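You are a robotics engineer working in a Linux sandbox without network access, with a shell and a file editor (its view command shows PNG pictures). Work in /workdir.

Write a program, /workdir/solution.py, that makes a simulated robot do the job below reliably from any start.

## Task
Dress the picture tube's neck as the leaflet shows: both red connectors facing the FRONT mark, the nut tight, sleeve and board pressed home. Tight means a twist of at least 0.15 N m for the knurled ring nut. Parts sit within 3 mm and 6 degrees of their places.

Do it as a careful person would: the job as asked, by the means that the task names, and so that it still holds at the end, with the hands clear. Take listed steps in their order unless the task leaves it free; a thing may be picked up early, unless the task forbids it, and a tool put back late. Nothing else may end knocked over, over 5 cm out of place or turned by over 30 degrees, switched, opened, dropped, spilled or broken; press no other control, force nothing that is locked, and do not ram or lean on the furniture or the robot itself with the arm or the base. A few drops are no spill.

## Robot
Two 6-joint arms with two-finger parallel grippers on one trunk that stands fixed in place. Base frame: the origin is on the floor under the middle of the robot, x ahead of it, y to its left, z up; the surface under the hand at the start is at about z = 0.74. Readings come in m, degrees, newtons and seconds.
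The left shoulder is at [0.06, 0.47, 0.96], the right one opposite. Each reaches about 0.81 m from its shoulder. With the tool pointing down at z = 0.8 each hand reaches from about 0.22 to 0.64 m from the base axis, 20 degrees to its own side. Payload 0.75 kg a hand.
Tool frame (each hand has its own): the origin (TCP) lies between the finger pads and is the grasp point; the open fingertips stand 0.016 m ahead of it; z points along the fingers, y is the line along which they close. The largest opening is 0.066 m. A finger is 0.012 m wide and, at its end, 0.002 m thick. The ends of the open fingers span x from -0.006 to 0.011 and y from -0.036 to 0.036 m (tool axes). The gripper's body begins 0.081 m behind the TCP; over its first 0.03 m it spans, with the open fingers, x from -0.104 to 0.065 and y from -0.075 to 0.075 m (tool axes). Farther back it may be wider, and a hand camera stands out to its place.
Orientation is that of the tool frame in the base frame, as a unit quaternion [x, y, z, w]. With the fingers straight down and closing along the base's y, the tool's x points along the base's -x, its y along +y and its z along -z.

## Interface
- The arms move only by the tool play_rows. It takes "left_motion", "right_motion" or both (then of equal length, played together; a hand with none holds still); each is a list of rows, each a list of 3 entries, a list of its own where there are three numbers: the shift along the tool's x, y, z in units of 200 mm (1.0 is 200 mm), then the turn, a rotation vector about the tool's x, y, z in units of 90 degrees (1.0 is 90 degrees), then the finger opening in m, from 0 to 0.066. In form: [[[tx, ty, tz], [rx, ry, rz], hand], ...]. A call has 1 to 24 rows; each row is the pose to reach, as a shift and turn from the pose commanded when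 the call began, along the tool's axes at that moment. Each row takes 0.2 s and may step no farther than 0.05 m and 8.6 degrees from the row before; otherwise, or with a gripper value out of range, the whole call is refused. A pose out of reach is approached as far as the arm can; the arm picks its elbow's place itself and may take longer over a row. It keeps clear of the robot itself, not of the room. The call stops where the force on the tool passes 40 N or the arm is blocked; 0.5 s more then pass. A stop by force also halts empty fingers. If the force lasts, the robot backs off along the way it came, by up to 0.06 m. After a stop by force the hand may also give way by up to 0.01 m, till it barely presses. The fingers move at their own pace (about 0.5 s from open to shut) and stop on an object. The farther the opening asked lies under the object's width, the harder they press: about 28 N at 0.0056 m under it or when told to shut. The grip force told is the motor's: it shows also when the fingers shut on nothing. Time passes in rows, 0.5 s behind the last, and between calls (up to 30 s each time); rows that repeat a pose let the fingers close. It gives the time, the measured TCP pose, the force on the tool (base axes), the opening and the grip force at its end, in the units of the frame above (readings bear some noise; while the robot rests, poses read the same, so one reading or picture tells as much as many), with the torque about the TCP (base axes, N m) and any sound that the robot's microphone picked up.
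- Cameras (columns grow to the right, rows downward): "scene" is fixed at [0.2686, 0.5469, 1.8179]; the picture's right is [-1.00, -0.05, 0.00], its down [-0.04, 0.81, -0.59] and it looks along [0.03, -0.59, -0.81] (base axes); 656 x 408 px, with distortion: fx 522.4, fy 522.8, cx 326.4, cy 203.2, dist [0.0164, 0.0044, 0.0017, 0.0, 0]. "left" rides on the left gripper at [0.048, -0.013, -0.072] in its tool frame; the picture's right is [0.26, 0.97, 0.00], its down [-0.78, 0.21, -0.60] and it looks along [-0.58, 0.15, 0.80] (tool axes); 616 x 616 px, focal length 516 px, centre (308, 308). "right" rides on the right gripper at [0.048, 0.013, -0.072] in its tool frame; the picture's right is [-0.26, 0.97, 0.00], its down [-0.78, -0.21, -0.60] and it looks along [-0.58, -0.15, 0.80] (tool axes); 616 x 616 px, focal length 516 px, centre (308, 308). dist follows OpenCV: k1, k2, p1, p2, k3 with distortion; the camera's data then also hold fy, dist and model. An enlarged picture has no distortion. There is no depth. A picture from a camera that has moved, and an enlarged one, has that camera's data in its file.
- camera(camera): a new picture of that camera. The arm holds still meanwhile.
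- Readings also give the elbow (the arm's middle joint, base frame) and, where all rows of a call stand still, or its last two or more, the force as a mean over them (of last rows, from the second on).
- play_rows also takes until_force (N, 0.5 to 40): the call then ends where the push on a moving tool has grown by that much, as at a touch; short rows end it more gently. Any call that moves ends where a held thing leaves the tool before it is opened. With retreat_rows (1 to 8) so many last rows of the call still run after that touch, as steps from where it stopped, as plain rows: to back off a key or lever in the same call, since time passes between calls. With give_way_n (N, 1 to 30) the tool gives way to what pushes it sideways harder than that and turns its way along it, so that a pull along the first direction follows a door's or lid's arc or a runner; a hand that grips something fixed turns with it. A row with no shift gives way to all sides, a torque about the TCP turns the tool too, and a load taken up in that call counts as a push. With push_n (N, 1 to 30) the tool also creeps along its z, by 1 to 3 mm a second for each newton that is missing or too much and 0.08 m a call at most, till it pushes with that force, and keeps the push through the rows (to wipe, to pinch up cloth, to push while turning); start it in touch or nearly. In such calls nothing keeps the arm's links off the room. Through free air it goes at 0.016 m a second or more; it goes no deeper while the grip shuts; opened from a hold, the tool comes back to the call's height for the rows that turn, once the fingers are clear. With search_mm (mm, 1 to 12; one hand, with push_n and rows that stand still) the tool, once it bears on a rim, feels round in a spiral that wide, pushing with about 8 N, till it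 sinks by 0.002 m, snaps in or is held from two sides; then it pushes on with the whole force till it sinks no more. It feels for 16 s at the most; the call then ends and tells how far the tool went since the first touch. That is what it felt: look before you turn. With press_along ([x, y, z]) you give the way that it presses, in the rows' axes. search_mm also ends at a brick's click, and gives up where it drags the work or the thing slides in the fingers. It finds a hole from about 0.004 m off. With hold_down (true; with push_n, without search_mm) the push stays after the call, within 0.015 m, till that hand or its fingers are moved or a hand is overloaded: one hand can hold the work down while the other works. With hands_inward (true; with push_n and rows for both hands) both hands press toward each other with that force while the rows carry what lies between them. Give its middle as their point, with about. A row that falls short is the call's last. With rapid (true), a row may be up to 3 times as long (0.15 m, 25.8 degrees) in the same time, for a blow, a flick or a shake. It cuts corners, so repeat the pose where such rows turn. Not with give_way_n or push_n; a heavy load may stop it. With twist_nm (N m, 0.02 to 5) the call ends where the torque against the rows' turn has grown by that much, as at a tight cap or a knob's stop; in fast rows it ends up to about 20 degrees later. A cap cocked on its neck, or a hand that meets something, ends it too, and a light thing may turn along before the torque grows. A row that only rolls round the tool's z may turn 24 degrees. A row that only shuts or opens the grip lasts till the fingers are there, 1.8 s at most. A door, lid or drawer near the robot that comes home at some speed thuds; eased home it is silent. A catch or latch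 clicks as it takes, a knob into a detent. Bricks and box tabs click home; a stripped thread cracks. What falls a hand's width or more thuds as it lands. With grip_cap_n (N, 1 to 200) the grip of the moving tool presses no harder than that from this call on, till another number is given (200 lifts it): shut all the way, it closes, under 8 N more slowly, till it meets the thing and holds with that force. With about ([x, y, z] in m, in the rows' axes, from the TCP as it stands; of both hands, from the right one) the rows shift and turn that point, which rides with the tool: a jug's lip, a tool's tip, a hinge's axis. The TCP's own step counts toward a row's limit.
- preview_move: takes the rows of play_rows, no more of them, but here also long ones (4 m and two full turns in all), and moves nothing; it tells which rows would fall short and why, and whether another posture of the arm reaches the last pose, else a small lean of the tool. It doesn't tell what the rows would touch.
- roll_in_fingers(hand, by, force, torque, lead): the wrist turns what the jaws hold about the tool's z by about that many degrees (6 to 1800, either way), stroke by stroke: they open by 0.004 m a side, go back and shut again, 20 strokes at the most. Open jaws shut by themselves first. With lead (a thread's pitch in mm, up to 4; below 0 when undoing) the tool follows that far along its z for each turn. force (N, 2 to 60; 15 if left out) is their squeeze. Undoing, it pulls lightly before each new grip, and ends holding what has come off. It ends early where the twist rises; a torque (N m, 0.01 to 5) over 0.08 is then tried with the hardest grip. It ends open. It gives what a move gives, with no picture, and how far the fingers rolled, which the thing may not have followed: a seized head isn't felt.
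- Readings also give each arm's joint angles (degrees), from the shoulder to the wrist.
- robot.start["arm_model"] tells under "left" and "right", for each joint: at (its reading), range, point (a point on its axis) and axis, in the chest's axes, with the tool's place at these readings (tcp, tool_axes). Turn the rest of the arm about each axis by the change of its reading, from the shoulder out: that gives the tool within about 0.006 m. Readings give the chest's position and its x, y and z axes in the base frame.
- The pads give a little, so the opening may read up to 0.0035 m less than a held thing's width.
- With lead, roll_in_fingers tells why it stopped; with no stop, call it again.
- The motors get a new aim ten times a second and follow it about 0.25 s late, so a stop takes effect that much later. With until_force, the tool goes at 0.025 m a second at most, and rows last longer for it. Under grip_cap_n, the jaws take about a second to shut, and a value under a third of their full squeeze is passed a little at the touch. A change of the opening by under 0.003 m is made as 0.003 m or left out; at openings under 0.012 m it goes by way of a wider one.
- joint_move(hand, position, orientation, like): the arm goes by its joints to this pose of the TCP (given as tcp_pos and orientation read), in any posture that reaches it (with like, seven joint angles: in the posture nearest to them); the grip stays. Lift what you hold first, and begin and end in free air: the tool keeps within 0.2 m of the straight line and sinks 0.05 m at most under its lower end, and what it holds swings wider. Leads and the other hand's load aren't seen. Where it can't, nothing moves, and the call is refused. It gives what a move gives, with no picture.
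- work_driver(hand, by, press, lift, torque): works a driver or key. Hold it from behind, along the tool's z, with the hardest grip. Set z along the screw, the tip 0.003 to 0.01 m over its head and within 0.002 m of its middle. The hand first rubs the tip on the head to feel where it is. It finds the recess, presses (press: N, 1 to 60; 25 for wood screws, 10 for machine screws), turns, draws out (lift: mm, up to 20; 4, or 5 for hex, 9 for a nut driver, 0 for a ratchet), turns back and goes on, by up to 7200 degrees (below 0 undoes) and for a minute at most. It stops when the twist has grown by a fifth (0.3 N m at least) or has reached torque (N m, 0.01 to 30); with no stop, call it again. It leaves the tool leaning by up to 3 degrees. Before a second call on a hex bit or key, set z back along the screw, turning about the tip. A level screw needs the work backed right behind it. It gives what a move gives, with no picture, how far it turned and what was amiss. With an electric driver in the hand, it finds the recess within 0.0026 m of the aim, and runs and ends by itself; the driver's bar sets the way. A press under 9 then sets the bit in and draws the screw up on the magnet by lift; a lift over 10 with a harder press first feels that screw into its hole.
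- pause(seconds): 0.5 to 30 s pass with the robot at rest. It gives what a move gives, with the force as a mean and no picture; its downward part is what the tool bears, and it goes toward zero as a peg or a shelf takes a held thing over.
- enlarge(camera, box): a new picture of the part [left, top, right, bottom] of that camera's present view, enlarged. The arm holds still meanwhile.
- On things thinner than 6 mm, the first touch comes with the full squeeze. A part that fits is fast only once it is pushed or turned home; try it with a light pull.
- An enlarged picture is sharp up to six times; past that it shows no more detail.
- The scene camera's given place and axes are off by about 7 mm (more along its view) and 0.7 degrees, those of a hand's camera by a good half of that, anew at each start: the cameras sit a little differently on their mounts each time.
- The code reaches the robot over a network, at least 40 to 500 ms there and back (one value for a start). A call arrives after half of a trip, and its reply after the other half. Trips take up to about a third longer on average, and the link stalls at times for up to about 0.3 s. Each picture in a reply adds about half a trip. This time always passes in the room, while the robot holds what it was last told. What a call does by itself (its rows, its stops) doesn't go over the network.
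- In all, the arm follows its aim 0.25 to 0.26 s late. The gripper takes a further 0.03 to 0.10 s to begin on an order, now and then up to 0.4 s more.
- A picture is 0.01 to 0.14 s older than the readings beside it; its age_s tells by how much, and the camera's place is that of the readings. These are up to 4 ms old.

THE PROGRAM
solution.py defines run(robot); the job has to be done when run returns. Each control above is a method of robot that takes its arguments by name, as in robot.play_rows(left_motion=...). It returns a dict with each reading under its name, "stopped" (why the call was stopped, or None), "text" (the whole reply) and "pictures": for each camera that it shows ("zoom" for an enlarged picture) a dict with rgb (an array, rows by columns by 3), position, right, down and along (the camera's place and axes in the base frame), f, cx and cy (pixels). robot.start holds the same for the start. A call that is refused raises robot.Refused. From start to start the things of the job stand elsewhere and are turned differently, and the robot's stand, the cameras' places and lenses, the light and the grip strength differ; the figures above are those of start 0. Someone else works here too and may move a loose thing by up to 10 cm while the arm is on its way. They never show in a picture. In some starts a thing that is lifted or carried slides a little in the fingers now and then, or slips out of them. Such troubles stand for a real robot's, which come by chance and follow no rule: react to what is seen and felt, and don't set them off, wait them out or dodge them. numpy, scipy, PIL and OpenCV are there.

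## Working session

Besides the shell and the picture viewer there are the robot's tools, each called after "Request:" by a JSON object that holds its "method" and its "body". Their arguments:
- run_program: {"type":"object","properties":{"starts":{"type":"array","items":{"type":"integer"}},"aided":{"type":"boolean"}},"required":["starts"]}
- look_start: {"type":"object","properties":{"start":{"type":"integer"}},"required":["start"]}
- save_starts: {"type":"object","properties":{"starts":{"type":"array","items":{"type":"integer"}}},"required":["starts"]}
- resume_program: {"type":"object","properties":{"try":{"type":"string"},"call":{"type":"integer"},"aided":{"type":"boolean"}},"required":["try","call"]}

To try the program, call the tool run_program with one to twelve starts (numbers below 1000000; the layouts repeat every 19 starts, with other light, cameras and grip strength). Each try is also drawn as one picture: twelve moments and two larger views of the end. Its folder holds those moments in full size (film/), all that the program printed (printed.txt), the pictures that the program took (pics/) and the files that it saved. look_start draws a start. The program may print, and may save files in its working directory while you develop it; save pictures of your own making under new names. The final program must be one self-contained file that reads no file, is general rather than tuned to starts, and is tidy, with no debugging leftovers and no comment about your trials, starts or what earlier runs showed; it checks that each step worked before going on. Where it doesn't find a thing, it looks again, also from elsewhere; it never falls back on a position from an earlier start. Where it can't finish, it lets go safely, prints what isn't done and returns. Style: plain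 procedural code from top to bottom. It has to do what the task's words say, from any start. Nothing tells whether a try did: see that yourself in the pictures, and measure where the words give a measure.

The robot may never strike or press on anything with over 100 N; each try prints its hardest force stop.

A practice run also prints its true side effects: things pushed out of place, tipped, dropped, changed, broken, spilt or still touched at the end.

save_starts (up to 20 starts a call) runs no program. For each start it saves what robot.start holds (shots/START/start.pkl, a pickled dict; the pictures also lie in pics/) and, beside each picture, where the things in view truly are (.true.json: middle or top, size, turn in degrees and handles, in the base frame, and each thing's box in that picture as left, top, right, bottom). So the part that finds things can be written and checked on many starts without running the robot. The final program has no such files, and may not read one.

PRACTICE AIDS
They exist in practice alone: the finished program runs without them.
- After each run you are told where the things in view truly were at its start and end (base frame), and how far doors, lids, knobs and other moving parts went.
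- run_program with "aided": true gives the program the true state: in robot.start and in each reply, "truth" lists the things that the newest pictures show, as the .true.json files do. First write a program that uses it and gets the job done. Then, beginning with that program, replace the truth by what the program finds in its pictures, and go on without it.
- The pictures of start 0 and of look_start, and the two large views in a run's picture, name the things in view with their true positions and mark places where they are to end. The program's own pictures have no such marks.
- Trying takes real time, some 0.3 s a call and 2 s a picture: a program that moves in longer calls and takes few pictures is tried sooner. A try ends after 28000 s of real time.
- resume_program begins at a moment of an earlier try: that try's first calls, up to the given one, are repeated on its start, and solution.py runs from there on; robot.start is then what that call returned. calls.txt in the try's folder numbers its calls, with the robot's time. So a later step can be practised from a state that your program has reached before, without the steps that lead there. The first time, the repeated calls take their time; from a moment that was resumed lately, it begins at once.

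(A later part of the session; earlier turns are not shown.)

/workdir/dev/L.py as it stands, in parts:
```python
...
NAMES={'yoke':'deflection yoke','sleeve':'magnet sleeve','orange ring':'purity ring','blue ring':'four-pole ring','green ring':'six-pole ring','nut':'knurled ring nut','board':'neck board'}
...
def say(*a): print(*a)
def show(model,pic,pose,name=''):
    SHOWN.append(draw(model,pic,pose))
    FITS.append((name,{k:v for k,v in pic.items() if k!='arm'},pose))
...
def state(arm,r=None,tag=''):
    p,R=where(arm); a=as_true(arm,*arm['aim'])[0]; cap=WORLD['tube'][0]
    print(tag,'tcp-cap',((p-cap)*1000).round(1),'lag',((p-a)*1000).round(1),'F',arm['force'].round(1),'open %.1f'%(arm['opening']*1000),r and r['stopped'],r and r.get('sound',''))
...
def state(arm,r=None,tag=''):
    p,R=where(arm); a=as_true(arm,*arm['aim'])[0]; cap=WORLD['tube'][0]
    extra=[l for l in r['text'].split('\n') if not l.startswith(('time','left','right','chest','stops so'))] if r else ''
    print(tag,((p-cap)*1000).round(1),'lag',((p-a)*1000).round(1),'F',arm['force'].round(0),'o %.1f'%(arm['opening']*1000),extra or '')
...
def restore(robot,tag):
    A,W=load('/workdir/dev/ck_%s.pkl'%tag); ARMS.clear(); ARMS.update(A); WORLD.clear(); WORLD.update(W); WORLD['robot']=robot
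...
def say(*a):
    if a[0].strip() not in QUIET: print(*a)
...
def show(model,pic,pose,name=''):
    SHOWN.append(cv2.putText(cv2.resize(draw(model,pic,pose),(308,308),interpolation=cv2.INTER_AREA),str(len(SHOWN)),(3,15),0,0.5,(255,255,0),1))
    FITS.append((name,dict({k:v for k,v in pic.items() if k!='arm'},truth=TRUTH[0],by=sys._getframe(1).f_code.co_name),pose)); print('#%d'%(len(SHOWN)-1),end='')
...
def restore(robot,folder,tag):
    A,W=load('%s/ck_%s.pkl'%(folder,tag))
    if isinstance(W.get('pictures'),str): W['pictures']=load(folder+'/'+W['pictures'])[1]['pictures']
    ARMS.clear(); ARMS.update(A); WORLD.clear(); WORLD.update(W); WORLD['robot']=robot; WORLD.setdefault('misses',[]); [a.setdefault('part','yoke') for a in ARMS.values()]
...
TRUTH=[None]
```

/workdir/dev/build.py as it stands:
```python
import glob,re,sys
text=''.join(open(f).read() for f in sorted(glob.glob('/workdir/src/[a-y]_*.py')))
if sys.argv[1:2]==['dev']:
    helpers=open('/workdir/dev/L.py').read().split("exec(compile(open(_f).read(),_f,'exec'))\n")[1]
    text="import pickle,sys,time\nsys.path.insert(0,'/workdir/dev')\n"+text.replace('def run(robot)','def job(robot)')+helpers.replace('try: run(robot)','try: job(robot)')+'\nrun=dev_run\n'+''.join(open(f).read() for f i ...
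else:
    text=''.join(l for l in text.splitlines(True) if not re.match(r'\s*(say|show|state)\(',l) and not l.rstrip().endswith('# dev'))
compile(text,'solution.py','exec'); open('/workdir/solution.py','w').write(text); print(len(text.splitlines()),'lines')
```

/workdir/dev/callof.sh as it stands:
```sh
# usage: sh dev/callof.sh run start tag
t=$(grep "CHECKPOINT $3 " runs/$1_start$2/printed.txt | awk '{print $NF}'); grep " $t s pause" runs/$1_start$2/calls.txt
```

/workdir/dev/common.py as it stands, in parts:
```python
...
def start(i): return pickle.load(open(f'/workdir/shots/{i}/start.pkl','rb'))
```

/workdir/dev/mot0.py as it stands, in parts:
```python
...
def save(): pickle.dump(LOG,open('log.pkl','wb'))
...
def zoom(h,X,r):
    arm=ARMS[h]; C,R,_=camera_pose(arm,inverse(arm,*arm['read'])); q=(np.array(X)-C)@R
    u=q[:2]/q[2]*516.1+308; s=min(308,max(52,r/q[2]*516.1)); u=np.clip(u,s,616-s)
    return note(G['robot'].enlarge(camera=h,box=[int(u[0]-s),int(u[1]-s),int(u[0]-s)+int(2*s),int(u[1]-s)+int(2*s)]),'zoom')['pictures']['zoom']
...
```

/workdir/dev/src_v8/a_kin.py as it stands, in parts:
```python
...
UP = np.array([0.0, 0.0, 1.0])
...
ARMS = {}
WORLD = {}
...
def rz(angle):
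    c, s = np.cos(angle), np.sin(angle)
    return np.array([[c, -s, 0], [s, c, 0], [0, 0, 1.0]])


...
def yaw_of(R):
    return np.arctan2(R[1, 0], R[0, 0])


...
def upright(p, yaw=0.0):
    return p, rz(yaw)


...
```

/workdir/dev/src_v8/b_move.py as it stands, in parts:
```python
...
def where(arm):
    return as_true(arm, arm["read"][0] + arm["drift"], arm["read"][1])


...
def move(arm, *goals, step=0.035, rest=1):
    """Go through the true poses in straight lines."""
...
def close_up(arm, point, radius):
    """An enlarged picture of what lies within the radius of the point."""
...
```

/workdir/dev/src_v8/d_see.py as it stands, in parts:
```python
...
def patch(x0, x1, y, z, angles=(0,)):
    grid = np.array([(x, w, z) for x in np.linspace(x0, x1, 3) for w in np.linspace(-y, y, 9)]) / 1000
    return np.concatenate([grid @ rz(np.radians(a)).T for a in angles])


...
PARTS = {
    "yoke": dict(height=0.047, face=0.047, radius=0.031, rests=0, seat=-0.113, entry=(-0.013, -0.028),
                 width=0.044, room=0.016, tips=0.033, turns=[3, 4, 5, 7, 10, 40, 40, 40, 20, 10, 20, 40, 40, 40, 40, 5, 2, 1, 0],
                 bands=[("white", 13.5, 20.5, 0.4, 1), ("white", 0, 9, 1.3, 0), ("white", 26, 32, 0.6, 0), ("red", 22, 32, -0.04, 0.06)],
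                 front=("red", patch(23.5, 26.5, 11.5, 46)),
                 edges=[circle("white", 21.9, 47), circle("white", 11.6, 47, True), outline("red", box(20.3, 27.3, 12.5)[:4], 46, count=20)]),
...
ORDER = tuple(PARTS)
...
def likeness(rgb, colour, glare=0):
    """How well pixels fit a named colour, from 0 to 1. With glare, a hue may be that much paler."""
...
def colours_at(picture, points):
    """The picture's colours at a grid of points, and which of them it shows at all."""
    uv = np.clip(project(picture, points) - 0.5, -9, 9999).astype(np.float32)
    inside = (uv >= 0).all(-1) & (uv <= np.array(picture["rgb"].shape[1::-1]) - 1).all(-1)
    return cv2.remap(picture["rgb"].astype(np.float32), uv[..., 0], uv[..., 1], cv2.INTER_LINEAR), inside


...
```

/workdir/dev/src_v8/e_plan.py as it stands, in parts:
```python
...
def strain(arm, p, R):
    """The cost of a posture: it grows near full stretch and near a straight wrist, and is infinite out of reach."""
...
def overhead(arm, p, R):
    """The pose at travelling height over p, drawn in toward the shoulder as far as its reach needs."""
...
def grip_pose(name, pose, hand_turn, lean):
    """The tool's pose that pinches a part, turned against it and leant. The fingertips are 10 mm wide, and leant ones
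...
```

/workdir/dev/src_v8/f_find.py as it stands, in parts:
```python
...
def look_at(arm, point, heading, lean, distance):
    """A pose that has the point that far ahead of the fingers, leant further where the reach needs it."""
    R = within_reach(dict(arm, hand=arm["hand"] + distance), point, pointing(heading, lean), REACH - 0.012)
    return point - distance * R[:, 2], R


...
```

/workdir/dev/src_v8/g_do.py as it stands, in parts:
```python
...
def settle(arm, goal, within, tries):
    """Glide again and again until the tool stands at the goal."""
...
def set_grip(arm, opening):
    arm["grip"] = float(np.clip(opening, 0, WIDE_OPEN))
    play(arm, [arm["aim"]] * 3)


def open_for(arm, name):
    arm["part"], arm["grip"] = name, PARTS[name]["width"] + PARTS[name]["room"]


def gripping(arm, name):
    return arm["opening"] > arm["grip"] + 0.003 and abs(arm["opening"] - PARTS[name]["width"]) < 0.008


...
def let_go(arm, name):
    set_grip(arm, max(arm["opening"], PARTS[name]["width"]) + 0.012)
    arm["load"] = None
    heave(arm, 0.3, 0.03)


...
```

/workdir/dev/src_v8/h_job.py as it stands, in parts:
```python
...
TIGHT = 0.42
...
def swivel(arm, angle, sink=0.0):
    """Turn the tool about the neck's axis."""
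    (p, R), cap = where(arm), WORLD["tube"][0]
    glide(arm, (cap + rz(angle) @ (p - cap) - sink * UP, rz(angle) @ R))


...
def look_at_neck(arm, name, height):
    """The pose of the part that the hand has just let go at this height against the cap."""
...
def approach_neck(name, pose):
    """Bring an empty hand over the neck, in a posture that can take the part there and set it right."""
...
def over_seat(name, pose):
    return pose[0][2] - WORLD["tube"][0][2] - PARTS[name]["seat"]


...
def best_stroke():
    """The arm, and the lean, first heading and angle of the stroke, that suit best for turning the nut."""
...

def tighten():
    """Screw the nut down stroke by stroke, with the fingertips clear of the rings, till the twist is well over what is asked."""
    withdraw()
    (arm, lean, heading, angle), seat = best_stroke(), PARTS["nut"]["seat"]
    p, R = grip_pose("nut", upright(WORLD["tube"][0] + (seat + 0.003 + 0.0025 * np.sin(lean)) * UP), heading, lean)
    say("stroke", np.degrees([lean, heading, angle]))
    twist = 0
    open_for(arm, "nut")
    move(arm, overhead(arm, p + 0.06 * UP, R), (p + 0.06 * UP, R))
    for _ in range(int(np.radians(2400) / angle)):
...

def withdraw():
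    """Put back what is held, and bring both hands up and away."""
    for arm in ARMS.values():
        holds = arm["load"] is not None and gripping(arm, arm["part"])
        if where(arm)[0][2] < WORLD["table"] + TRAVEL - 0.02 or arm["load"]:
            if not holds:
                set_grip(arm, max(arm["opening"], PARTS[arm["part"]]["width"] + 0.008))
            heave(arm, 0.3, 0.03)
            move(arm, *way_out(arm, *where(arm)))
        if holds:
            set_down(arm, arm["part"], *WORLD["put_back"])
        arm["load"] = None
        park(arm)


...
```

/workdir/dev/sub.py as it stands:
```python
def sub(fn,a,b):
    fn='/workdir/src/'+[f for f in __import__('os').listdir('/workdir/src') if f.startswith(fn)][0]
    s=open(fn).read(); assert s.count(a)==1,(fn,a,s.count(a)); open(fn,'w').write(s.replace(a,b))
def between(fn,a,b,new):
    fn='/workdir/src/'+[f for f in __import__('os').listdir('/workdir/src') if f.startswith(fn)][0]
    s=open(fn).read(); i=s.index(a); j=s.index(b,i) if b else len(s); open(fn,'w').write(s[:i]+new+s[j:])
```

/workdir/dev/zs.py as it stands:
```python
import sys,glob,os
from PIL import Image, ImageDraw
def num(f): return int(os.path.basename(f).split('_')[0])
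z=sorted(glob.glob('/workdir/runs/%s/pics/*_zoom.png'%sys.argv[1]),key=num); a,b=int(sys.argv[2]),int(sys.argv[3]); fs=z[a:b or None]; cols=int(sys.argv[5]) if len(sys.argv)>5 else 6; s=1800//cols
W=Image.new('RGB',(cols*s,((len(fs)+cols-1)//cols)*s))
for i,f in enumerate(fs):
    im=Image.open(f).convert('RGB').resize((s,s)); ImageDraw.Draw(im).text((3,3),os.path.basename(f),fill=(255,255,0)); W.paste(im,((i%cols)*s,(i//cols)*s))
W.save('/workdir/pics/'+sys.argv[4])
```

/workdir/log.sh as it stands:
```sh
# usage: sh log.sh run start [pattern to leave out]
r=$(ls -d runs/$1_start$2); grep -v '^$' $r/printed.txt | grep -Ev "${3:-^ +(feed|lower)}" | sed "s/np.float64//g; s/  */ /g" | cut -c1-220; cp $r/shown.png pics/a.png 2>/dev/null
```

Request:
{"method": "resume_program", "body": {"try": "062_start130", "call": 453, "aided": true}}

```text
start 130: the program ran to its end; ended at 694 s after 6 calls; force stops 0; side effects: wj ring nut is still touched; picture: runs/079_start130/film.png
truly, at the start (base frame, m): deflection yoke middle [0.44, 0.05, 0.763], turned -158.0 degrees; purity ring middle [0.391, -0.406, 0.76], turned -78.0 degrees; four-pole ring middle [0.397, -0.272, 0.76], turned -113.0 degrees; six-pole ring middle [0.394, -0.34, 0.76], turned -88.0 degrees; magnet sleeve middle [0.399, 0.132, 0.756], turned -97.0 degrees; knurled ring nut middle [0.235, -0.318, 0.745], turned -86.0 degrees; neck board middle [0.299, 0.143, 0.754], turned -129.0 degrees; peg board middle [0.397, -0.34, 0.752], turned -93.0 degrees
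truly, at the end (base frame, m): deflection yoke middle [0.359, -0.11, 0.856], turned -89.0 degrees; purity ring middle [0.354, -0.11, 0.891], turned -90.0 degrees; four-pole ring middle [0.354, -0.109, 0.895], turned -92.0 degrees; six-pole ring middle [0.354, -0.11, 0.899], turned -82.0 degrees; magnet sleeve middle [0.358, -0.11, 0.896], turned -62.0 degrees; knurled ring nut middle [0.358, -0.11, 0.91], turned 65.0 degrees; neck board middle [0.299, 0.143, 0.754], turned -129.0 degrees; peg board middle [0.398, -0.339, 0.752], turned -93.0 degrees; leaflet middle [0.648, -0.191, 0.873], turned -96.0 degrees
['time: 693.8', 'right_tcp_pos: [0.3654, -0.1082, 0.9228]', 'right_orientation: [-0.145, 0.989, -0.027, 0.033]', 'right_ft_force: [4.8, 6.3, 2.2]', 'right_torque: [-0.37, 0.07, 0.01]', 'right_opening: 0.0391']
purity ring [0.354, -0.11, 0.891] -90.0 0
four-pole ring [0.354, -0.109, 0.895] -92.0 0
six-pole ring [0.354, -0.11, 0.899] -82.0 0
knurled ring nut [0.358, -0.11, 0.91] 65.0 0
```

Request:
{"method": "resume_program", "body": {"try": "062_start130", "call": 454, "aided": true}}

```text
start 130: the program ran to its end; ended at 696 s after 6 calls; force stops 0; side effects: wj ring nut is still touched; picture: runs/080_start130/film.png
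truly, at the start (base frame, m): deflection yoke middle [0.44, 0.05, 0.763], turned -158.0 degrees; purity ring middle [0.391, -0.406, 0.76], turned -78.0 degrees; four-pole ring middle [0.397, -0.272, 0.76], turned -113.0 degrees; six-pole ring middle [0.394, -0.34, 0.76], turned -88.0 degrees; magnet sleeve middle [0.399, 0.132, 0.756], turned -97.0 degrees; knurled ring nut middle [0.235, -0.318, 0.745], turned -86.0 degrees; neck board middle [0.299, 0.143, 0.754], turned -129.0 degrees; peg board middle [0.397, -0.34, 0.752], turned -93.0 degrees
truly, at the end (base frame, m): deflection yoke middle [0.359, -0.11, 0.856], turned -89.0 degrees; purity ring middle [0.354, -0.11, 0.891], turned -90.0 degrees; four-pole ring middle [0.354, -0.109, 0.895], turned -92.0 degrees; six-pole ring middle [0.354, -0.11, 0.899], turned -82.0 degrees; magnet sleeve middle [0.358, -0.11, 0.896], turned -62.0 degrees; knurled ring nut middle [0.358, -0.11, 0.91], turned 50.0 degrees; neck board middle [0.299, 0.143, 0.754], turned -129.0 degrees; peg board middle [0.398, -0.339, 0.752], turned -93.0 degrees; leaflet middle [0.648, -0.191, 0.873], turned -96.0 degrees
['time: 695.2', 'right_tcp_pos: [0.3655, -0.1093, 0.9228]', 'right_orientation: [-0.014, 0.999, -0.025, 0.036]', 'right_ft_force: [4.1, 5.5, -1.7]', 'right_torque: [-0.26, 0.06, 0.03]', 'right_opening: 0.0394']
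purity ring [0.354, -0.11, 0.891] -90.0 0
four-pole ring [0.354, -0.109, 0.895] -92.0 0
six-pole ring [0.354, -0.11, 0.899] -82.0 0
knurled ring nut [0.358, -0.11, 0.91] 50.0 0
```

```bash
cd /workdir; cp dev/clean_v8.py solution.py; python3 - <<'EOF'
from PIL import Image
import glob
W=Image.new('RGB',(1800,900))
for i,r in enumerate(sorted(glob.glob('runs/0[78]*_start130'))[-4:]):
    for j,f in enumerate(sorted(glob.glob(r+'/pics/*zoom.png'))[-2:]): W.paste(Image.open(f).convert('RGB').resize((450,450)),(i*450,j*450))
W.point(lambda v:int(255*(v/255)**0.6)).save('pics/a.png')
EOF
```

```text
(no output)
```

View /workdir/pics/a.png

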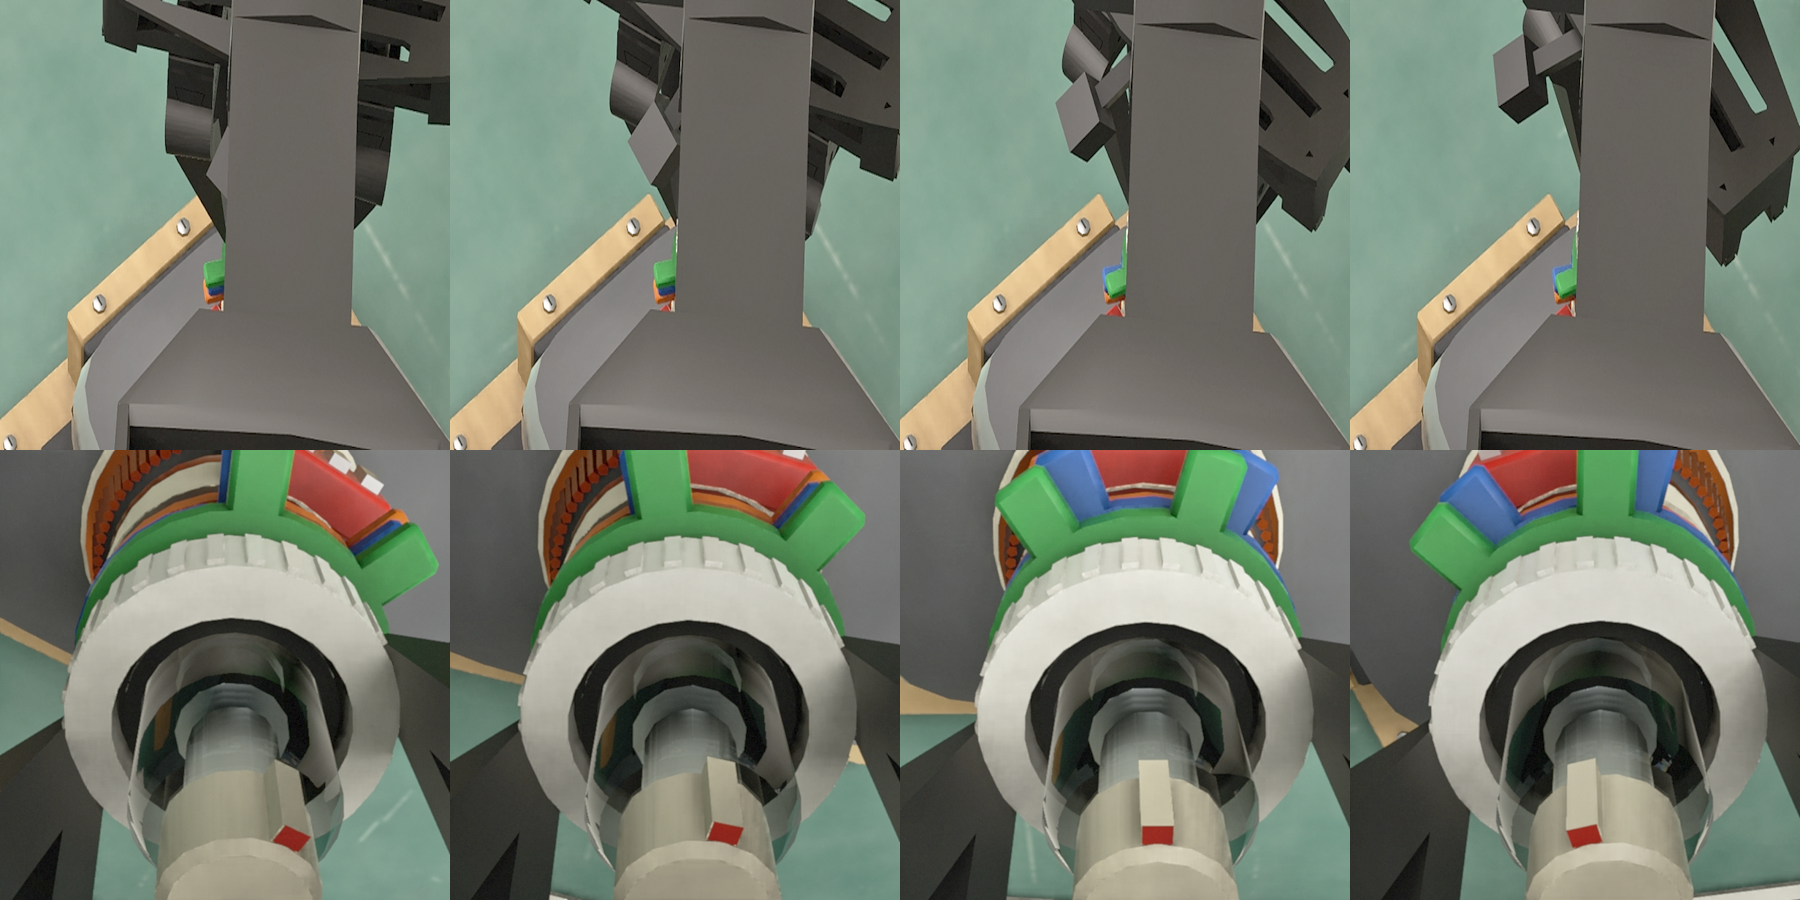

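```bash
cd /workdir; for f in runs/0[34]*/ck_nut.pkl runs/05*/ck_nut.pkl; do d=$(dirname $f); r=${d#runs/}; echo -n "$r $(sh dev/callof.sh ${r%_start*} ${r#*_start} nut 2>/dev/null); "; done 2>/dev/null; cat dev/sub.py
```

```text
030_start31 507 773.9 s pause; 030_start35 484 781.9 s pause; 032_start40 442 682.3 s pause; 032_start41 465 752.0 s pause; 032_start42 567 907.9 s pause; 032_start44 570 859.8 s pause; 032_start45 457 801.5 s pause; 032_start46 488 707.5 s pause; 032_start48 477 804.9 s pause; 032_start51 548 847.5 s pause; 032_start56 491 690.5 s pause; 034_start23 635 1056.0 s pause; 034_start26 660 942.3 s pause; 034_start41 544 858.7 s pause; 034_start43 469 741.8 s pause; 034_start45 511 886.3 s pause; 034_start46 553 815.5 s pause; 034_start47 573 928.2 s pause; 034_start48 582 994.1 s pause; 034_start49 810 1324.0 s pause; 034_start56 642 900.3 s pause; 038_start50 644 1064.9 s pause; 038_start52 743 1505.5 s pause; 038_start54 785 1270.2 s pause; 038_start56 1051 1628.7 s pause; 040_start23 665 1102.1 s pause; 040_start49 608 1005.9 s pause; 040_start56 675 924.0 s pause; 040_start57 592 856.5 s pause; 040_start58 694 1046.8 s pause; 040_start59 495 722.0 s pause; 040_start60 579 864.7 s pause; 040_start62 517 733.6 s pause; 040_start63 645 1027.0 s pause; 040_start64 603 1036.3 s pause; 040_start65 618 994.6 s pause; 040_start66 592 925.5 s pause; 042_start61 682 1253.3 s pause; 042_start67 564 958.9 s pause; 042_start68 725 1180.7 s pause; 042_start69 631 1019.6 s pause; 042_start70 641 1108.6 s pause; 042_start71 879 1488.5 s pause; 042_start72 655 1028.4 s pause; 042_start73 596 882.8 s pause; 042_start74 709 1143.2 s pause; 042_start75 710 1356.2 s pause; 042_start80 650 1017.7 s pause; 042_start87 743 1175.2 s pause; 043_start23 765 1307.4 s pause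; 043_start69 558 948.3 s pause; 043_start70 745 1353.5 s pause; 043_start71 779 1329.3 s pause; 043_start74 534 809.5 s pause; 043_start76 484 882.1 s pause; 043_start77 644 979.4 s pause; 043_start78 522 787.0 s pause; 043_start79 599 988.1 s pause; 043_start81 532 829.5 s pause; 043_start82 604 976.8 s pause; 043_start83 516 852.2 s pause; 046_start49 839 1547.8 s pause; 046_start53 1065 1762.1 s pause; 046_start54 897 1552.0 s pause; 046_start84 874 1488.4 s pause; 046_start86 915 1608.7 s pause; 046_start88 985 1769.4 s pause; 050_start89 917 1465.7 s pause; def sub(fn,a,b):
    fn='/workdir/src/'+[f for f in __import__('os').listdir('/workdir/src') if f.startswith(fn)][0]
    s=open(fn).read(); assert s.count(a)==1,(fn,a,s.count(a)); open(fn,'w').write(s.replace(a,b))
def between(fn,a,b,new):
    fn='/workdir/src/'+[f for f in __import__('os').listdir('/workdir/src') if f.startswith(fn)][0]
    s=open(fn).read(); i=s.index(a); j=s.index(b,i) if b else len(s); open(fn,'w').write(s[:i]+new+s[j:])
```

```bash
cd /workdir; python3 - <<'EOF'
import sys; sys.path.insert(0,'dev')
from sub import *
sub('h','''def withdraw():
''','''def tab_turn(name, picture):
    """How far a ring on the neck is turned from FRONT, by the ends of its tabs."""
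    (cap, axes), angles = WORLD["tube"], np.radians(np.arange(-40, 40, 0.5))
    ends = patch(30.3, 30.3, 3, 2, (-25, 25)) + PARTS[name]["seat"] * UP
    rgb = colours_at(picture, np.array([cap + ends @ (axes @ rz(a)).T for a in angles]))[0]
    scores = likeness(rgb, PARTS[name]["front"][0], 0.12).mean(1)
    return np.median(angles[scores >= 0.8 * scores.max()])


def crooked_ring():
    """Look at the rings from the front. Returns the lowest one that is turned too far, and by how much; or None."""
    withdraw()
    cap, axes = WORLD["tube"]
    point = cap + PARTS["blue ring"]["seat"] * UP + 0.027 * axes[:, 0]
    looks = [(arm, look_at(arm, point, yaw_of(axes) + np.pi + aside, 0.5, 0.1))
             for aside in (0, -0.3, 0.3) for arm in ARMS.values() if arm["knows_neck"]]
    arm, pose = min(looks, key=lambda look: strain(look[0], *look[1]))
    move(arm, overhead(arm, *pose), pose, rest=3)
    picture = close_up(arm, point, 0.03)
    turns = [(name, tab_turn(name, picture)) for name in ORDER if "ring" in name]
    show(PARTS["green ring"], picture, (cap + PARTS["green ring"]["seat"] * UP, axes), "tabs")
    say("tabs", arm["name"], "strain %.0f" % strain(arm, *pose), np.degrees([angle for _, angle in turns]).round(1))
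    return next(((name, angle) for name, angle in turns if abs(angle) > np.radians(4.5)), None)


def straighten(name, angle):
    """Reach past the nut and turn a ring back by the angle. The rings over it turn along."""
    cap, axes = WORLD["tube"]
    pose = cap + (PARTS[name]["seat"] + 0.0005) * UP, axes @ rz(angle)
    leg = approach_neck(name, pose)
    arm, (p, R) = leg["arm"], grip_pose(name, pose, leg["turn"], leg["lean"])
    settle(arm, (p + 0.022 * UP, R), 0.0015, 3)
    settle(arm, (p, R), 0.0007, 5)
    set_grip(arm, PARTS[name]["width"] - 0.012)
    state(arm, "ring grip lean %.0f" % np.degrees(leg["lean"]))
    swivel(arm, -angle)
    state(arm, "turned %.2f" % arm["torque"][2])
    let_go(arm, name)


def withdraw():
''')
EOF
cat > dev/x10.py <<'EOF'
CASES={722.0:'040_start59',733.6:'040_start62',1307.4:'043_start23',1005.9:'040_start49',924.0:'040_start56',1036.3:'040_start64',787.0:'043_start78',829.5:'043_start81',852.2:'043_start83',809.5:'043_start74',882.1:'043_start76',948.3:'043_start69',864.7:'040_start60'}
def rings():
    T={t['name']:t for t in (TRUTH[0] or [])}
    print('TRUE',[(T[NAMES[n]]['yaw'],T[NAMES[n]]['centre'][2]) if NAMES[n] in T else None for n in ORDER[2:6]])
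QUIET=set()
def job(robot):
    t=min(CASES,key=lambda t:abs(t-robot.start['time'])); restore(robot,'/workdir/runs/'+CASES[t],'nut'); WORLD['done']=list(ORDER[:5])
    print(crooked_ring()); rings()
    for name,a in (('green ring',-9),('blue ring',8)):
        straighten(name,Rd(a)); print(crooked_ring()); rings()
    withdraw()
EOF
python3 dev/build.py dev dev/x10.py
```

```text
1793 lines
```

Request:
{"method": "resume_program", "body": {"try": "040_start59", "call": 495, "aided": true}}

```text
start 59: the program ran to its end; ended at 816 s after 54 calls; force stops 0; side effects: none; picture: runs/081_start59/film.png
truly, at the start (base frame, m): deflection yoke middle [0.529, -0.083, 0.763], turned 114.0 degrees; purity ring middle [0.542, -0.504, 0.76], turned -51.0 degrees; four-pole ring middle [0.487, -0.381, 0.76], turned -86.0 degrees; six-pole ring middle [0.514, -0.443, 0.76], turned -61.0 degrees; magnet sleeve middle [0.441, 0.066, 0.756], turned -76.0 degrees; knurled ring nut middle [0.383, -0.359, 0.745], turned -124.0 degrees; neck board middle [0.355, 0.025, 0.754], turned -116.0 degrees
truly, at the end (base frame, m): deflection yoke middle [0.408, -0.159, 0.856], turned -90.0 degrees; purity ring middle [0.405, -0.16, 0.891], turned -90.0 degrees; four-pole ring middle [0.405, -0.16, 0.895], turned -90.0 degrees; six-pole ring middle [0.404, -0.16, 0.899], turned -87.0 degrees; magnet sleeve middle [0.408, -0.16, 0.896], turned -71.0 degrees; knurled ring nut middle [0.408, -0.16, 0.907], turned -137.0 degrees; neck board middle [0.355, 0.025, 0.754], turned -116.0 degrees; peg board middle [0.519, -0.441, 0.752], turned -66.0 degrees
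```

Request:
{"method": "resume_program", "body": {"try": "040_start49", "call": 608, "aided": true}}

```text
start 49: the program ran to its end; ended at 1116 s after 53 calls; force stops 0; side effects: none; picture: runs/082_start49/film.png
truly, at the start (base frame, m): deflection yoke middle [0.505, 0.081, 0.763], turned 83.0 degrees; purity ring middle [0.551, -0.428, 0.76], turned -69.0 degrees; four-pole ring middle [0.538, -0.294, 0.76], turned -104.0 degrees; six-pole ring middle [0.544, -0.361, 0.76], turned -79.0 degrees; magnet sleeve middle [0.545, 0.245, 0.756], turned -61.0 degrees; knurled ring nut middle [0.523, -0.206, 0.745], turned 29.0 degrees; neck board middle [0.366, 0.072, 0.754], turned -131.0 degrees
truly, at the end (base frame, m): deflection yoke middle [0.509, -0.059, 0.856], turned -90.0 degrees; purity ring middle [0.505, -0.06, 0.891], turned -91.0 degrees; four-pole ring middle [0.505, -0.06, 0.895], turned -89.0 degrees; six-pole ring middle [0.505, -0.06, 0.899], turned -89.0 degrees; magnet sleeve middle [0.508, -0.06, 0.896], turned -54.0 degrees; knurled ring nut middle [0.508, -0.06, 0.907], turned -31.0 degrees; neck board middle [0.366, 0.072, 0.754], turned -131.0 degrees
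```

```bash
cd /workdir; python3 - <<'EOF'
from PIL import Image
import glob
W=Image.new('RGB',(1800,1200))
for i,r in enumerate(sorted(glob.glob('runs/0[89]*'))[-2:]):
    for j,f in enumerate(sorted(glob.glob(r+'/pics/*zoom.png'))[-3:]): W.paste(Image.open(f).convert('RGB').resize((600,600)),(j*600,i*600))
W.save('pics/a.png')
EOF
for r in $(ls -d runs/0[89]* | tail -2); do grep -v '^$' $r/printed.txt | cut -c1-160; done
```

```text
#0tabs right strain 0 [-0.5 -0.5 -0.8]
None
TRUE [(-90.0, 0.891), (-91.0, 0.895), (-91.0, 0.899), (-140.0, 0.907)]
   settle [-1.   2.7 -1.8] [ 0.3  0.  -0.5] [1.2 0.5 1.9]
   settle [-0.9  0.5  0.3] [-0.2  0.2  0.6] [-0.4  0.   1.9]
   settle [-0.7 -0.5  0.8] [-0.2  0.1  0.2] [1.  0.2 2.2]
   settle [2.2 1.1 0.9] [ 0.5 -0.3 -0.1] [ 0.8 -1.1 -0.5]
   settle [ 1.5 -0.3  0.7] [ 0.1 -0.1 -0.2] [-3.2 -2.5 -0.7]
   settle [-0.6 -0.1  0.6] [-0.1  0.2 -0. ] [-2.  -1.3  0.7]
   ring grip lean 0 [  3.6  -0.6 -32.4] lag [-3.3  0.4 -1.1] 3.9 F [-4. -4.  1.] o 42.4
   turned -0.68 [  3.7  -0.3 -32.4] lag [-2.3 -0.4 -0.5] -0.8 F [-6. -4.  1.] o 42.4
#1tabs right strain 0 [-0.8  0.5  2.8]
None
TRUE [(-90.0, 0.891), (-89.0, 0.895), (-87.0, 0.899), (-136.0, 0.907)]
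   settle [-2.6  1.9 -0. ] [ 0.2 -0.2  0. ] [0.8 0.3 1.9]
   settle [ 0.6 -0.7  2.2] [0.1 0.  0.6] [ 5.3  4.8 -0.5]
   settle [-0.3  0.3 -1.5] [-0.1  0.1  0.1] [-0.1  0.2  2. ]
   settle [-0.1  0.1  0.3] [ 0.   0.  -0.3] [-0.3 -0.5  0.9]
   ring grip lean 0 [  3.    0.5 -36.2] lag [0.2 1.4 2.8] 3.5 F [-2. -2.  2.] o 42.9
   turned 0.75 [  3.3   0.5 -36.2] lag [-0.1  3.1  1. ] 9.0 F [3. 0. 3.] o 42.9
#2tabs right strain 0 [-0.2  0.5  2.8]
None
TRUE [(-90.0, 0.891), (-90.0, 0.895), (-87.0, 0.899), (-137.0, 0.907)]
#0tabs right strain 0 [-0.2  1.8  0.5]
None
TRUE [(-91.0, 0.891), (-89.0, 0.895), (-89.0, 0.899), (-31.0, 0.907)]
   settle [ 0.9  0.5 -0.4] [ 0.3  0.1 -0.1] [1.  0.8 0.9]
   settle [ 0.4 -1.5 -2.1] [-0.   0.3 -0.2] [0.9 2.3 2.3]
   settle [-0.1  0.4  2.6] [-0.1 -0.2 -0.1] [0.2 0.2 0.5]
   settle [-0.3  1.7  2.6] [ 0.2 -0.2 -0. ] [-3.4 -3.8 -0.3]
   settle [0.9 0.5 0.4] [ 0.3 -0.2 -0. ] [-3.4 -3.3 -0.7]
   settle [-0.  -0.9 -0.3] [-0.3  0.1  0.5] [ 1.7  2.4 -0.2]
   ring grip lean 21 [  0.8  -0.1 -29.7] lag [ 0.4 -0.8 -8.8] -0.3 F [3. 3. 1.] o 41.8
   turned -0.62 [  0.7  -0.5 -29.3] lag [  0.2  -1.6 -15.4] -3.2 F [6. 7. 1.] o 41.4
#1tabs right strain 0 [-0.5  0.8  0.2]
None
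TRUE [(-91.0, 0.891), (-89.0, 0.895), (-89.0, 0.899), (-31.0, 0.907)]
   settle [-0.1 -0.4 -0.1] [-0.2 -0.1 -0.3] [1.7 0.8 2.6]
   settle [ 0.4 -0.3 -0.5] [-0.1  0.2 -0.1] [1.  0.8 1.3]
   ring grip lean 21 [ -0.3  -0.1 -34.6] lag [ 2.  -0.1  3.8] -0.2 F [-2. -3.  3.] o 43.3
   turned 0.45 [ -2.4  -0.5 -34. ] lag [-0.6 -0.8  2.4] 2.4 F [-5. -8.  2.] o 42.9
#2tabs right strain 0 [-1.   0.5  0. ]
None
TRUE [(-91.0, 0.891), (-89.0, 0.895), (-89.0, 0.899), (-31.0, 0.907)]
```

View /workdir/pics/a.png

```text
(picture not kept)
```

```bash
cd /workdir; python3 - <<'EOF'
import sys; sys.path.insert(0,'dev')
from sub import *
between('h','def tighten():','def tab_turn(','''def approach_nut(undo):
    """Bring an empty hand over the nut. Returns the arm, its grip with the fingertips clear of the rings, and a stroke's angle."""
    withdraw()
    arm, lean, heading, angle = best_stroke()
    nut = upright(WORLD["tube"][0] + (PARTS["nut"]["seat"] + 0.003 + 0.0025 * np.sin(lean)) * UP)
    p, R = grip_pose("nut", nut, heading - angle if undo else heading, lean)
    say("stroke", np.degrees([lean, heading, angle]))
    open_for(arm, "nut")
    move(arm, overhead(arm, p + 0.06 * UP, R), (p + 0.06 * UP, R))
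    return arm, (p, R), angle if undo else -angle


def stroke(arm, grip, angle, twist=0):
    """Grip the nut, turn it by the angle or till it is tight, and let go. Takes the twist felt so far and returns the new one."""
    (p, R), way, turned = grip, np.sign(angle), 0
    move(arm, (p + 0.022 * UP, R))
    settle(arm, (p + 0.012 * UP, R), 0.0015, 3)
    settle(arm, (p, R), 0.002, 3)
    set_grip(arm, 0.031)
    if not gripping(arm, "nut"):
        raise LookupError("the nut is not between the fingers")
    out = []  # dev
    while turned < abs(angle) and twist < TIGHT and where(arm)[0][2] > p[2] - 0.002:
        step = np.radians(15 if abs(twist) < 0.12 else 4)
        swivel(arm, way * step, -way * 0.0001)
        turned, twist = turned + step, arm["torque"][2]
        out.append(twist)  # dev
    state(arm, "stroke %s" % np.round(out, 2))
    let_go(arm, "nut")
    return twist


def tighten():
    """Screw the nut down stroke by stroke, till the twist is well over what is asked."""
    (arm, grip, angle), twist = approach_nut(undo=False), 0
    for _ in range(int(np.radians(2400) / abs(angle))):
        twist = stroke(arm, grip, angle, twist)
        if twist >= TIGHT:
            break
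    if twist < TIGHT or over_seat("nut", look_at_neck(arm, "nut", PARTS["nut"]["seat"])) > 0.0025:
        raise RuntimeError("the nut does not come down tight")


''')
sub('h','''    return np.median(angles[scores >= 0.8 * scores.max()])
''','''    say("   tab score", name, round(float(scores.max()), 2))
    if scores.max() < 0.3:
        raise LookupError(f"the {name}'s tabs are not to be seen")
    return np.median(angles[scores >= 0.8 * scores.max()])
''')
sub('h','''def crooked_ring():
    """Look at the rings from the front. Returns the lowest one that is turned too far, and by how much; or None."""''','''def crooked_ring(limit):
    """Look at the rings from the front. Returns the lowest one that is turned by over so many degrees, and its turn; or None."""''')
sub('h','abs(angle) > np.radians(4.5)), None)','abs(angle) > np.radians(limit)), None)')
sub('h','"""Reach past the nut and turn a ring back by the angle. The rings over it turn along."""','"""Reach past the loosened nut and turn a ring back by the angle. The rings over it turn along."""')
sub('h','''def withdraw():
''','''def clamp_rings():
    """Tighten the nut. If a ring has turned meanwhile, ease the nut off, set the rings straight and tighten it again."""
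    for _ in range(3):
        tighten()
        if not crooked_ring(4.5):
            return
        print("A ring has turned under the nut.")
        stroke(*approach_nut(undo=True))
        for _ in range(6):
            crooked = crooked_ring(3)
            if not crooked:
                break
            straighten(*crooked)
    raise RuntimeError("the rings do not stay straight under the nut")


def withdraw():
''')
sub('h','''                tighten()
            return withdraw()''','''                clamp_rings()
            return withdraw()''')
EOF
python3 - <<'EOF'
s=open('/workdir/dev/x10.py').read()
s=s[:s.index("    print(crooked_ring()); rings()")].replace('QUIET=set()\n','')+'''    rng=np.random.default_rng(int(t*10))
    crooked_ring(4); rings(); stroke(*approach_nut(True))
    for name,a in ((str(rng.choice(ORDER[2:4])),rng.choice([-10,10])),('green ring',rng.choice([-9,14]))):
        straighten(name,Rd(a)); print('SPOILT',name,-a); crooked_ring(4); rings()
    global crooked_ring
    c0=crooked_ring
    def c(l): r=c0(l); rings(); return r
    crooked_ring=c
    clamp_rings(); withdraw()
'''
s=s.replace("    global crooked_ring\n","").replace("def job(robot):\n","def job(robot):\n    global crooked_ring\n")
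open('/workdir/dev/x10.py','w').write(s)
EOF
python3 dev/build.py dev dev/x10.py
```

```text
1828 lines
```

Request:
{"method": "resume_program", "body": {"try": "040_start59", "call": 495, "aided": true}}

```text
start 59: the program ran to its end; ended at 997 s after 167 calls; force stops 0; side effects: none; picture: runs/083_start59/film.png
truly, at the start (base frame, m): deflection yoke middle [0.529, -0.083, 0.763], turned 114.0 degrees; purity ring middle [0.542, -0.504, 0.76], turned -51.0 degrees; four-pole ring middle [0.487, -0.381, 0.76], turned -86.0 degrees; six-pole ring middle [0.514, -0.443, 0.76], turned -61.0 degrees; magnet sleeve middle [0.441, 0.066, 0.756], turned -76.0 degrees; knurled ring nut middle [0.383, -0.359, 0.745], turned -124.0 degrees; neck board middle [0.355, 0.025, 0.754], turned -116.0 degrees
truly, at the end (base frame, m): deflection yoke middle [0.408, -0.159, 0.856], turned -90.0 degrees; purity ring middle [0.405, -0.16, 0.891], turned -90.0 degrees; four-pole ring middle [0.405, -0.16, 0.895], turned -91.0 degrees; six-pole ring middle [0.405, -0.159, 0.899], turned -104.0 degrees; magnet sleeve middle [0.408, -0.16, 0.896], turned -71.0 degrees; knurled ring nut middle [0.408, -0.16, 0.907], turned 25.0 degrees; neck board middle [0.355, 0.025, 0.754], turned -116.0 degrees; peg board middle [0.519, -0.441, 0.752], turned -66.0 degrees; leaflet middle [0.723, -0.093, 0.873], turned -91.0 degrees
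```

Request:
{"method": "resume_program", "body": {"try": "040_start49", "call": 608, "aided": true}}

```text
start 49: the program ran to its end; ended at 1197 s after 96 calls; force stops 0; side effects: none; picture: runs/084_start49/film.png
truly, at the start (base frame, m): deflection yoke middle [0.505, 0.081, 0.763], turned 83.0 degrees; purity ring middle [0.551, -0.428, 0.76], turned -69.0 degrees; four-pole ring middle [0.538, -0.294, 0.76], turned -104.0 degrees; six-pole ring middle [0.544, -0.361, 0.76], turned -79.0 degrees; magnet sleeve middle [0.545, 0.245, 0.756], turned -61.0 degrees; knurled ring nut middle [0.523, -0.206, 0.745], turned 29.0 degrees; neck board middle [0.366, 0.072, 0.754], turned -131.0 degrees
truly, at the end (base frame, m): deflection yoke middle [0.509, -0.059, 0.856], turned -90.0 degrees; purity ring middle [0.505, -0.06, 0.891], turned -91.0 degrees; four-pole ring middle [0.505, -0.06, 0.895], turned -89.0 degrees; six-pole ring middle [0.505, -0.06, 0.899], turned -89.0 degrees; magnet sleeve middle [0.508, -0.06, 0.896], turned -54.0 degrees; knurled ring nut middle [0.508, -0.06, 0.907], turned -41.0 degrees
```

```bash
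cd /workdir; for r in $(ls -d runs/0[89]* | tail -2); do echo $r; grep -v '^$' $r/printed.txt | grep -v 'tab score.* \(1.0\|0.9\|0.8\)' | sed 's/np.float64//g; s/  */ /g' | cut -c1-200; done
```

```text
runs/083_start59
#0tabs right strain 0 [-0.5 -0.5 -0.8]
TRUE [(-90.0, 0.891), (-91.0, 0.895), (-91.0, 0.899), (-140.0, 0.907)]
stroke [ 0. 50. 160.]
 stroke [-0.23 -0.18 -0.16 -0.11 -0.02 -0.03 -0.08 -0.02 -0.07 -0.03 -0.02 -0.04 -0.04] [ 0.9 1.3 -23.1] lag [-1.3 1.4 0.1] 3.2 F [-2. -2. -2.] o 40.0
 ring grip lean 0 [ 3.5 -1.2 -40.7] lag [-0.5 0.6 -8.8] 3.4 F [4. 4. 0.] o 42.7
 turned -0.06 [ 2.7 -0.9 -40.1] lag [-2.3 -0.6 -4.6] 3.0 F [ 1. 0. -1.] o 42.4
SPOILT orange ring 10
#1tabs right strain 0 [14. 13.2 12.8]
TRUE [(-76.0, 0.891), (-77.0, 0.895), (-78.0, 0.899), (22.0, 0.907)]
 ring grip lean 0 [ 1.6 0.7 -31.2] lag [-2.3 1.3 -8.1] 3.6 F [3. 2. 0.] o 42.7
 turned -0.03 [ 2.3 -0.2 -31. ] lag [-3. 0.6 -9.2] 3.8 F [ 2. 2. -1.] o 42.7
SPOILT green ring -14
 tab score green ring 0.42
#2tabs right strain 0 [14.3 13.2 0.5]
TRUE [(-76.0, 0.891), (-77.0, 0.895), (-90.0, 0.899), (22.0, 0.907)]
stroke [ 0. 50. 160.]
 stroke [0.09 0.06 0.01 0.08 0.04 0.03 0.06 0.04 0.04 0.26 0.28 0.36 0.42] [ -1.5 -3.7 -23.9] lag [-0.2 1. -5.5] 6.8 F [8. 4. 2.] o 39.7
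#3 on neck nut [ 0.2 -0.5 0.5] [ 0.1 -0.2 0. ] agree 0.67
#4tabs right strain 0 [14.3 13.2 -0.8]
TRUE [(-77.0, 0.891), (-77.0, 0.895), (-91.0, 0.899), (-137.0, 0.907)]
A ring has turned under the nut.
stroke [ 0. 50. 160.]
 stroke [-0.18 -0.13 -0.12 -0.03 -0.04 -0.01 -0.09 -0.07 -0.02 -0.06 -0.09 -0.08 -0.04] [ 1.2 1.3 -20.6] lag [-1.7 2. 0.1] 6.0 F [-2. -2. 2.] o 39.7
 tab score green ring 0.61
#5tabs right strain 0 [14.3 13.2 0.8]
TRUE [(-76.0, 0.891), (-77.0, 0.895), (-91.0, 0.899), (25.0, 0.907)]
 ring grip lean 0 [ 2.5 0.6 -41.3] lag [-1.3 1.1 2.8] 6.6 F [ 0. -1. 6.] o 43.2
 turned 0.05 [ 3.2 0.1 -41.2] lag [-1.4 2.4 1. ] 7.5 F [-2. -1. 2.] o 43.2
 tab score blue ring 0.45
 tab score green ring 0.22
CRASH Traceback (most recent call last):
 File "solution.py", line 1808, in dev_run
 try: job(robot)
 ~~~^^^^^^^
 File "solution.py", line 1828, in job
 clamp_rings(); withdraw()
 ~~~~~~~~~~~^^
 File "solution.py", line 1637, in clamp_rings
 crooked = crooked_ring(3)
 File "solution.py", line 1826, in c
 def c(l): r=c0(l); rings(); return r
 ~~^^^
 File "solution.py", line 1607, in crooked_ring
 turns = [(name, tab_turn(name, picture)) for name in ORDER if "ring" in name]
 ~~~~~~~~^^^^^^^^^^^^^^^
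 File "solution.py", line 1593, in tab_turn
 raise LookupError(f"the {name}'s tabs are not to be seen")
LookupError: the green ring's tabs are not to be seen
runs/084_start49
 tab score blue ring 0.65
#0tabs right strain 0 [-0.2 2. 0.5]
TRUE [(-91.0, 0.891), (-89.0, 0.895), (-89.0, 0.899), (-31.0, 0.907)]
stroke [ 35. 90. 100.]
 stroke [] [ -3.9 0.1 -22.6] lag [1.6 0.7 1.7] -0.2 F [-2. -3. 0.] o 39.4
 ring grip lean 21 [ 1.8 -0. -37.5] lag [ -0.5 -1.1 -17.5] 0.1 F [5. 6. 0.] o 42.7
 turned -0.75 [ 3.3 0.2 -37.8] lag [ 2.2 -0.3 -15.5] -3.5 F [ 9. 10. 1.] o 42.1
SPOILT orange ring 10
#1tabs right strain 0 [-0.8 1.3 0.2]
TRUE [(-91.0, 0.891), (-89.0, 0.895), (-89.0, 0.899), (-31.0, 0.907)]
 ring grip lean 21 [ 0.2 0.2 -29.7] lag [-0.4 1.4 -0.6] 0.2 F [-3. -1. 1.] o 41.9
 turned -0.60 [ 0.3 -0.2 -29.6] lag [ -0.7 -0.4 -14. ] -2.8 F [4. 6. 1.] o 41.5
SPOILT green ring 9
#2tabs right strain 0 [-0.8 1.3 0.8]
TRUE [(-91.0, 0.891), (-89.0, 0.895), (-89.0, 0.899), (-31.0, 0.907)]
stroke [ 35. 90. 100.]
 stroke [-0.06 0.58] [ -3.3 -5.2 -20.5] lag [ 1.7 -2.6 -14.2] 2.0 F [ 5. 2. -0.] o 38.6
#3 on neck nut [0.1 0.2 0.3] [-0. -0. -0.] agree 0.70
#4tabs right strain 0 [-0.5 1.5 0.5]
TRUE [(-91.0, 0.891), (-89.0, 0.895), (-89.0, 0.899), (-41.0, 0.907)]
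```

```bash
cd /workdir; python3 dev/zs.py 083_start59 -6 0 a.png 3
```

```text
(no output)
```

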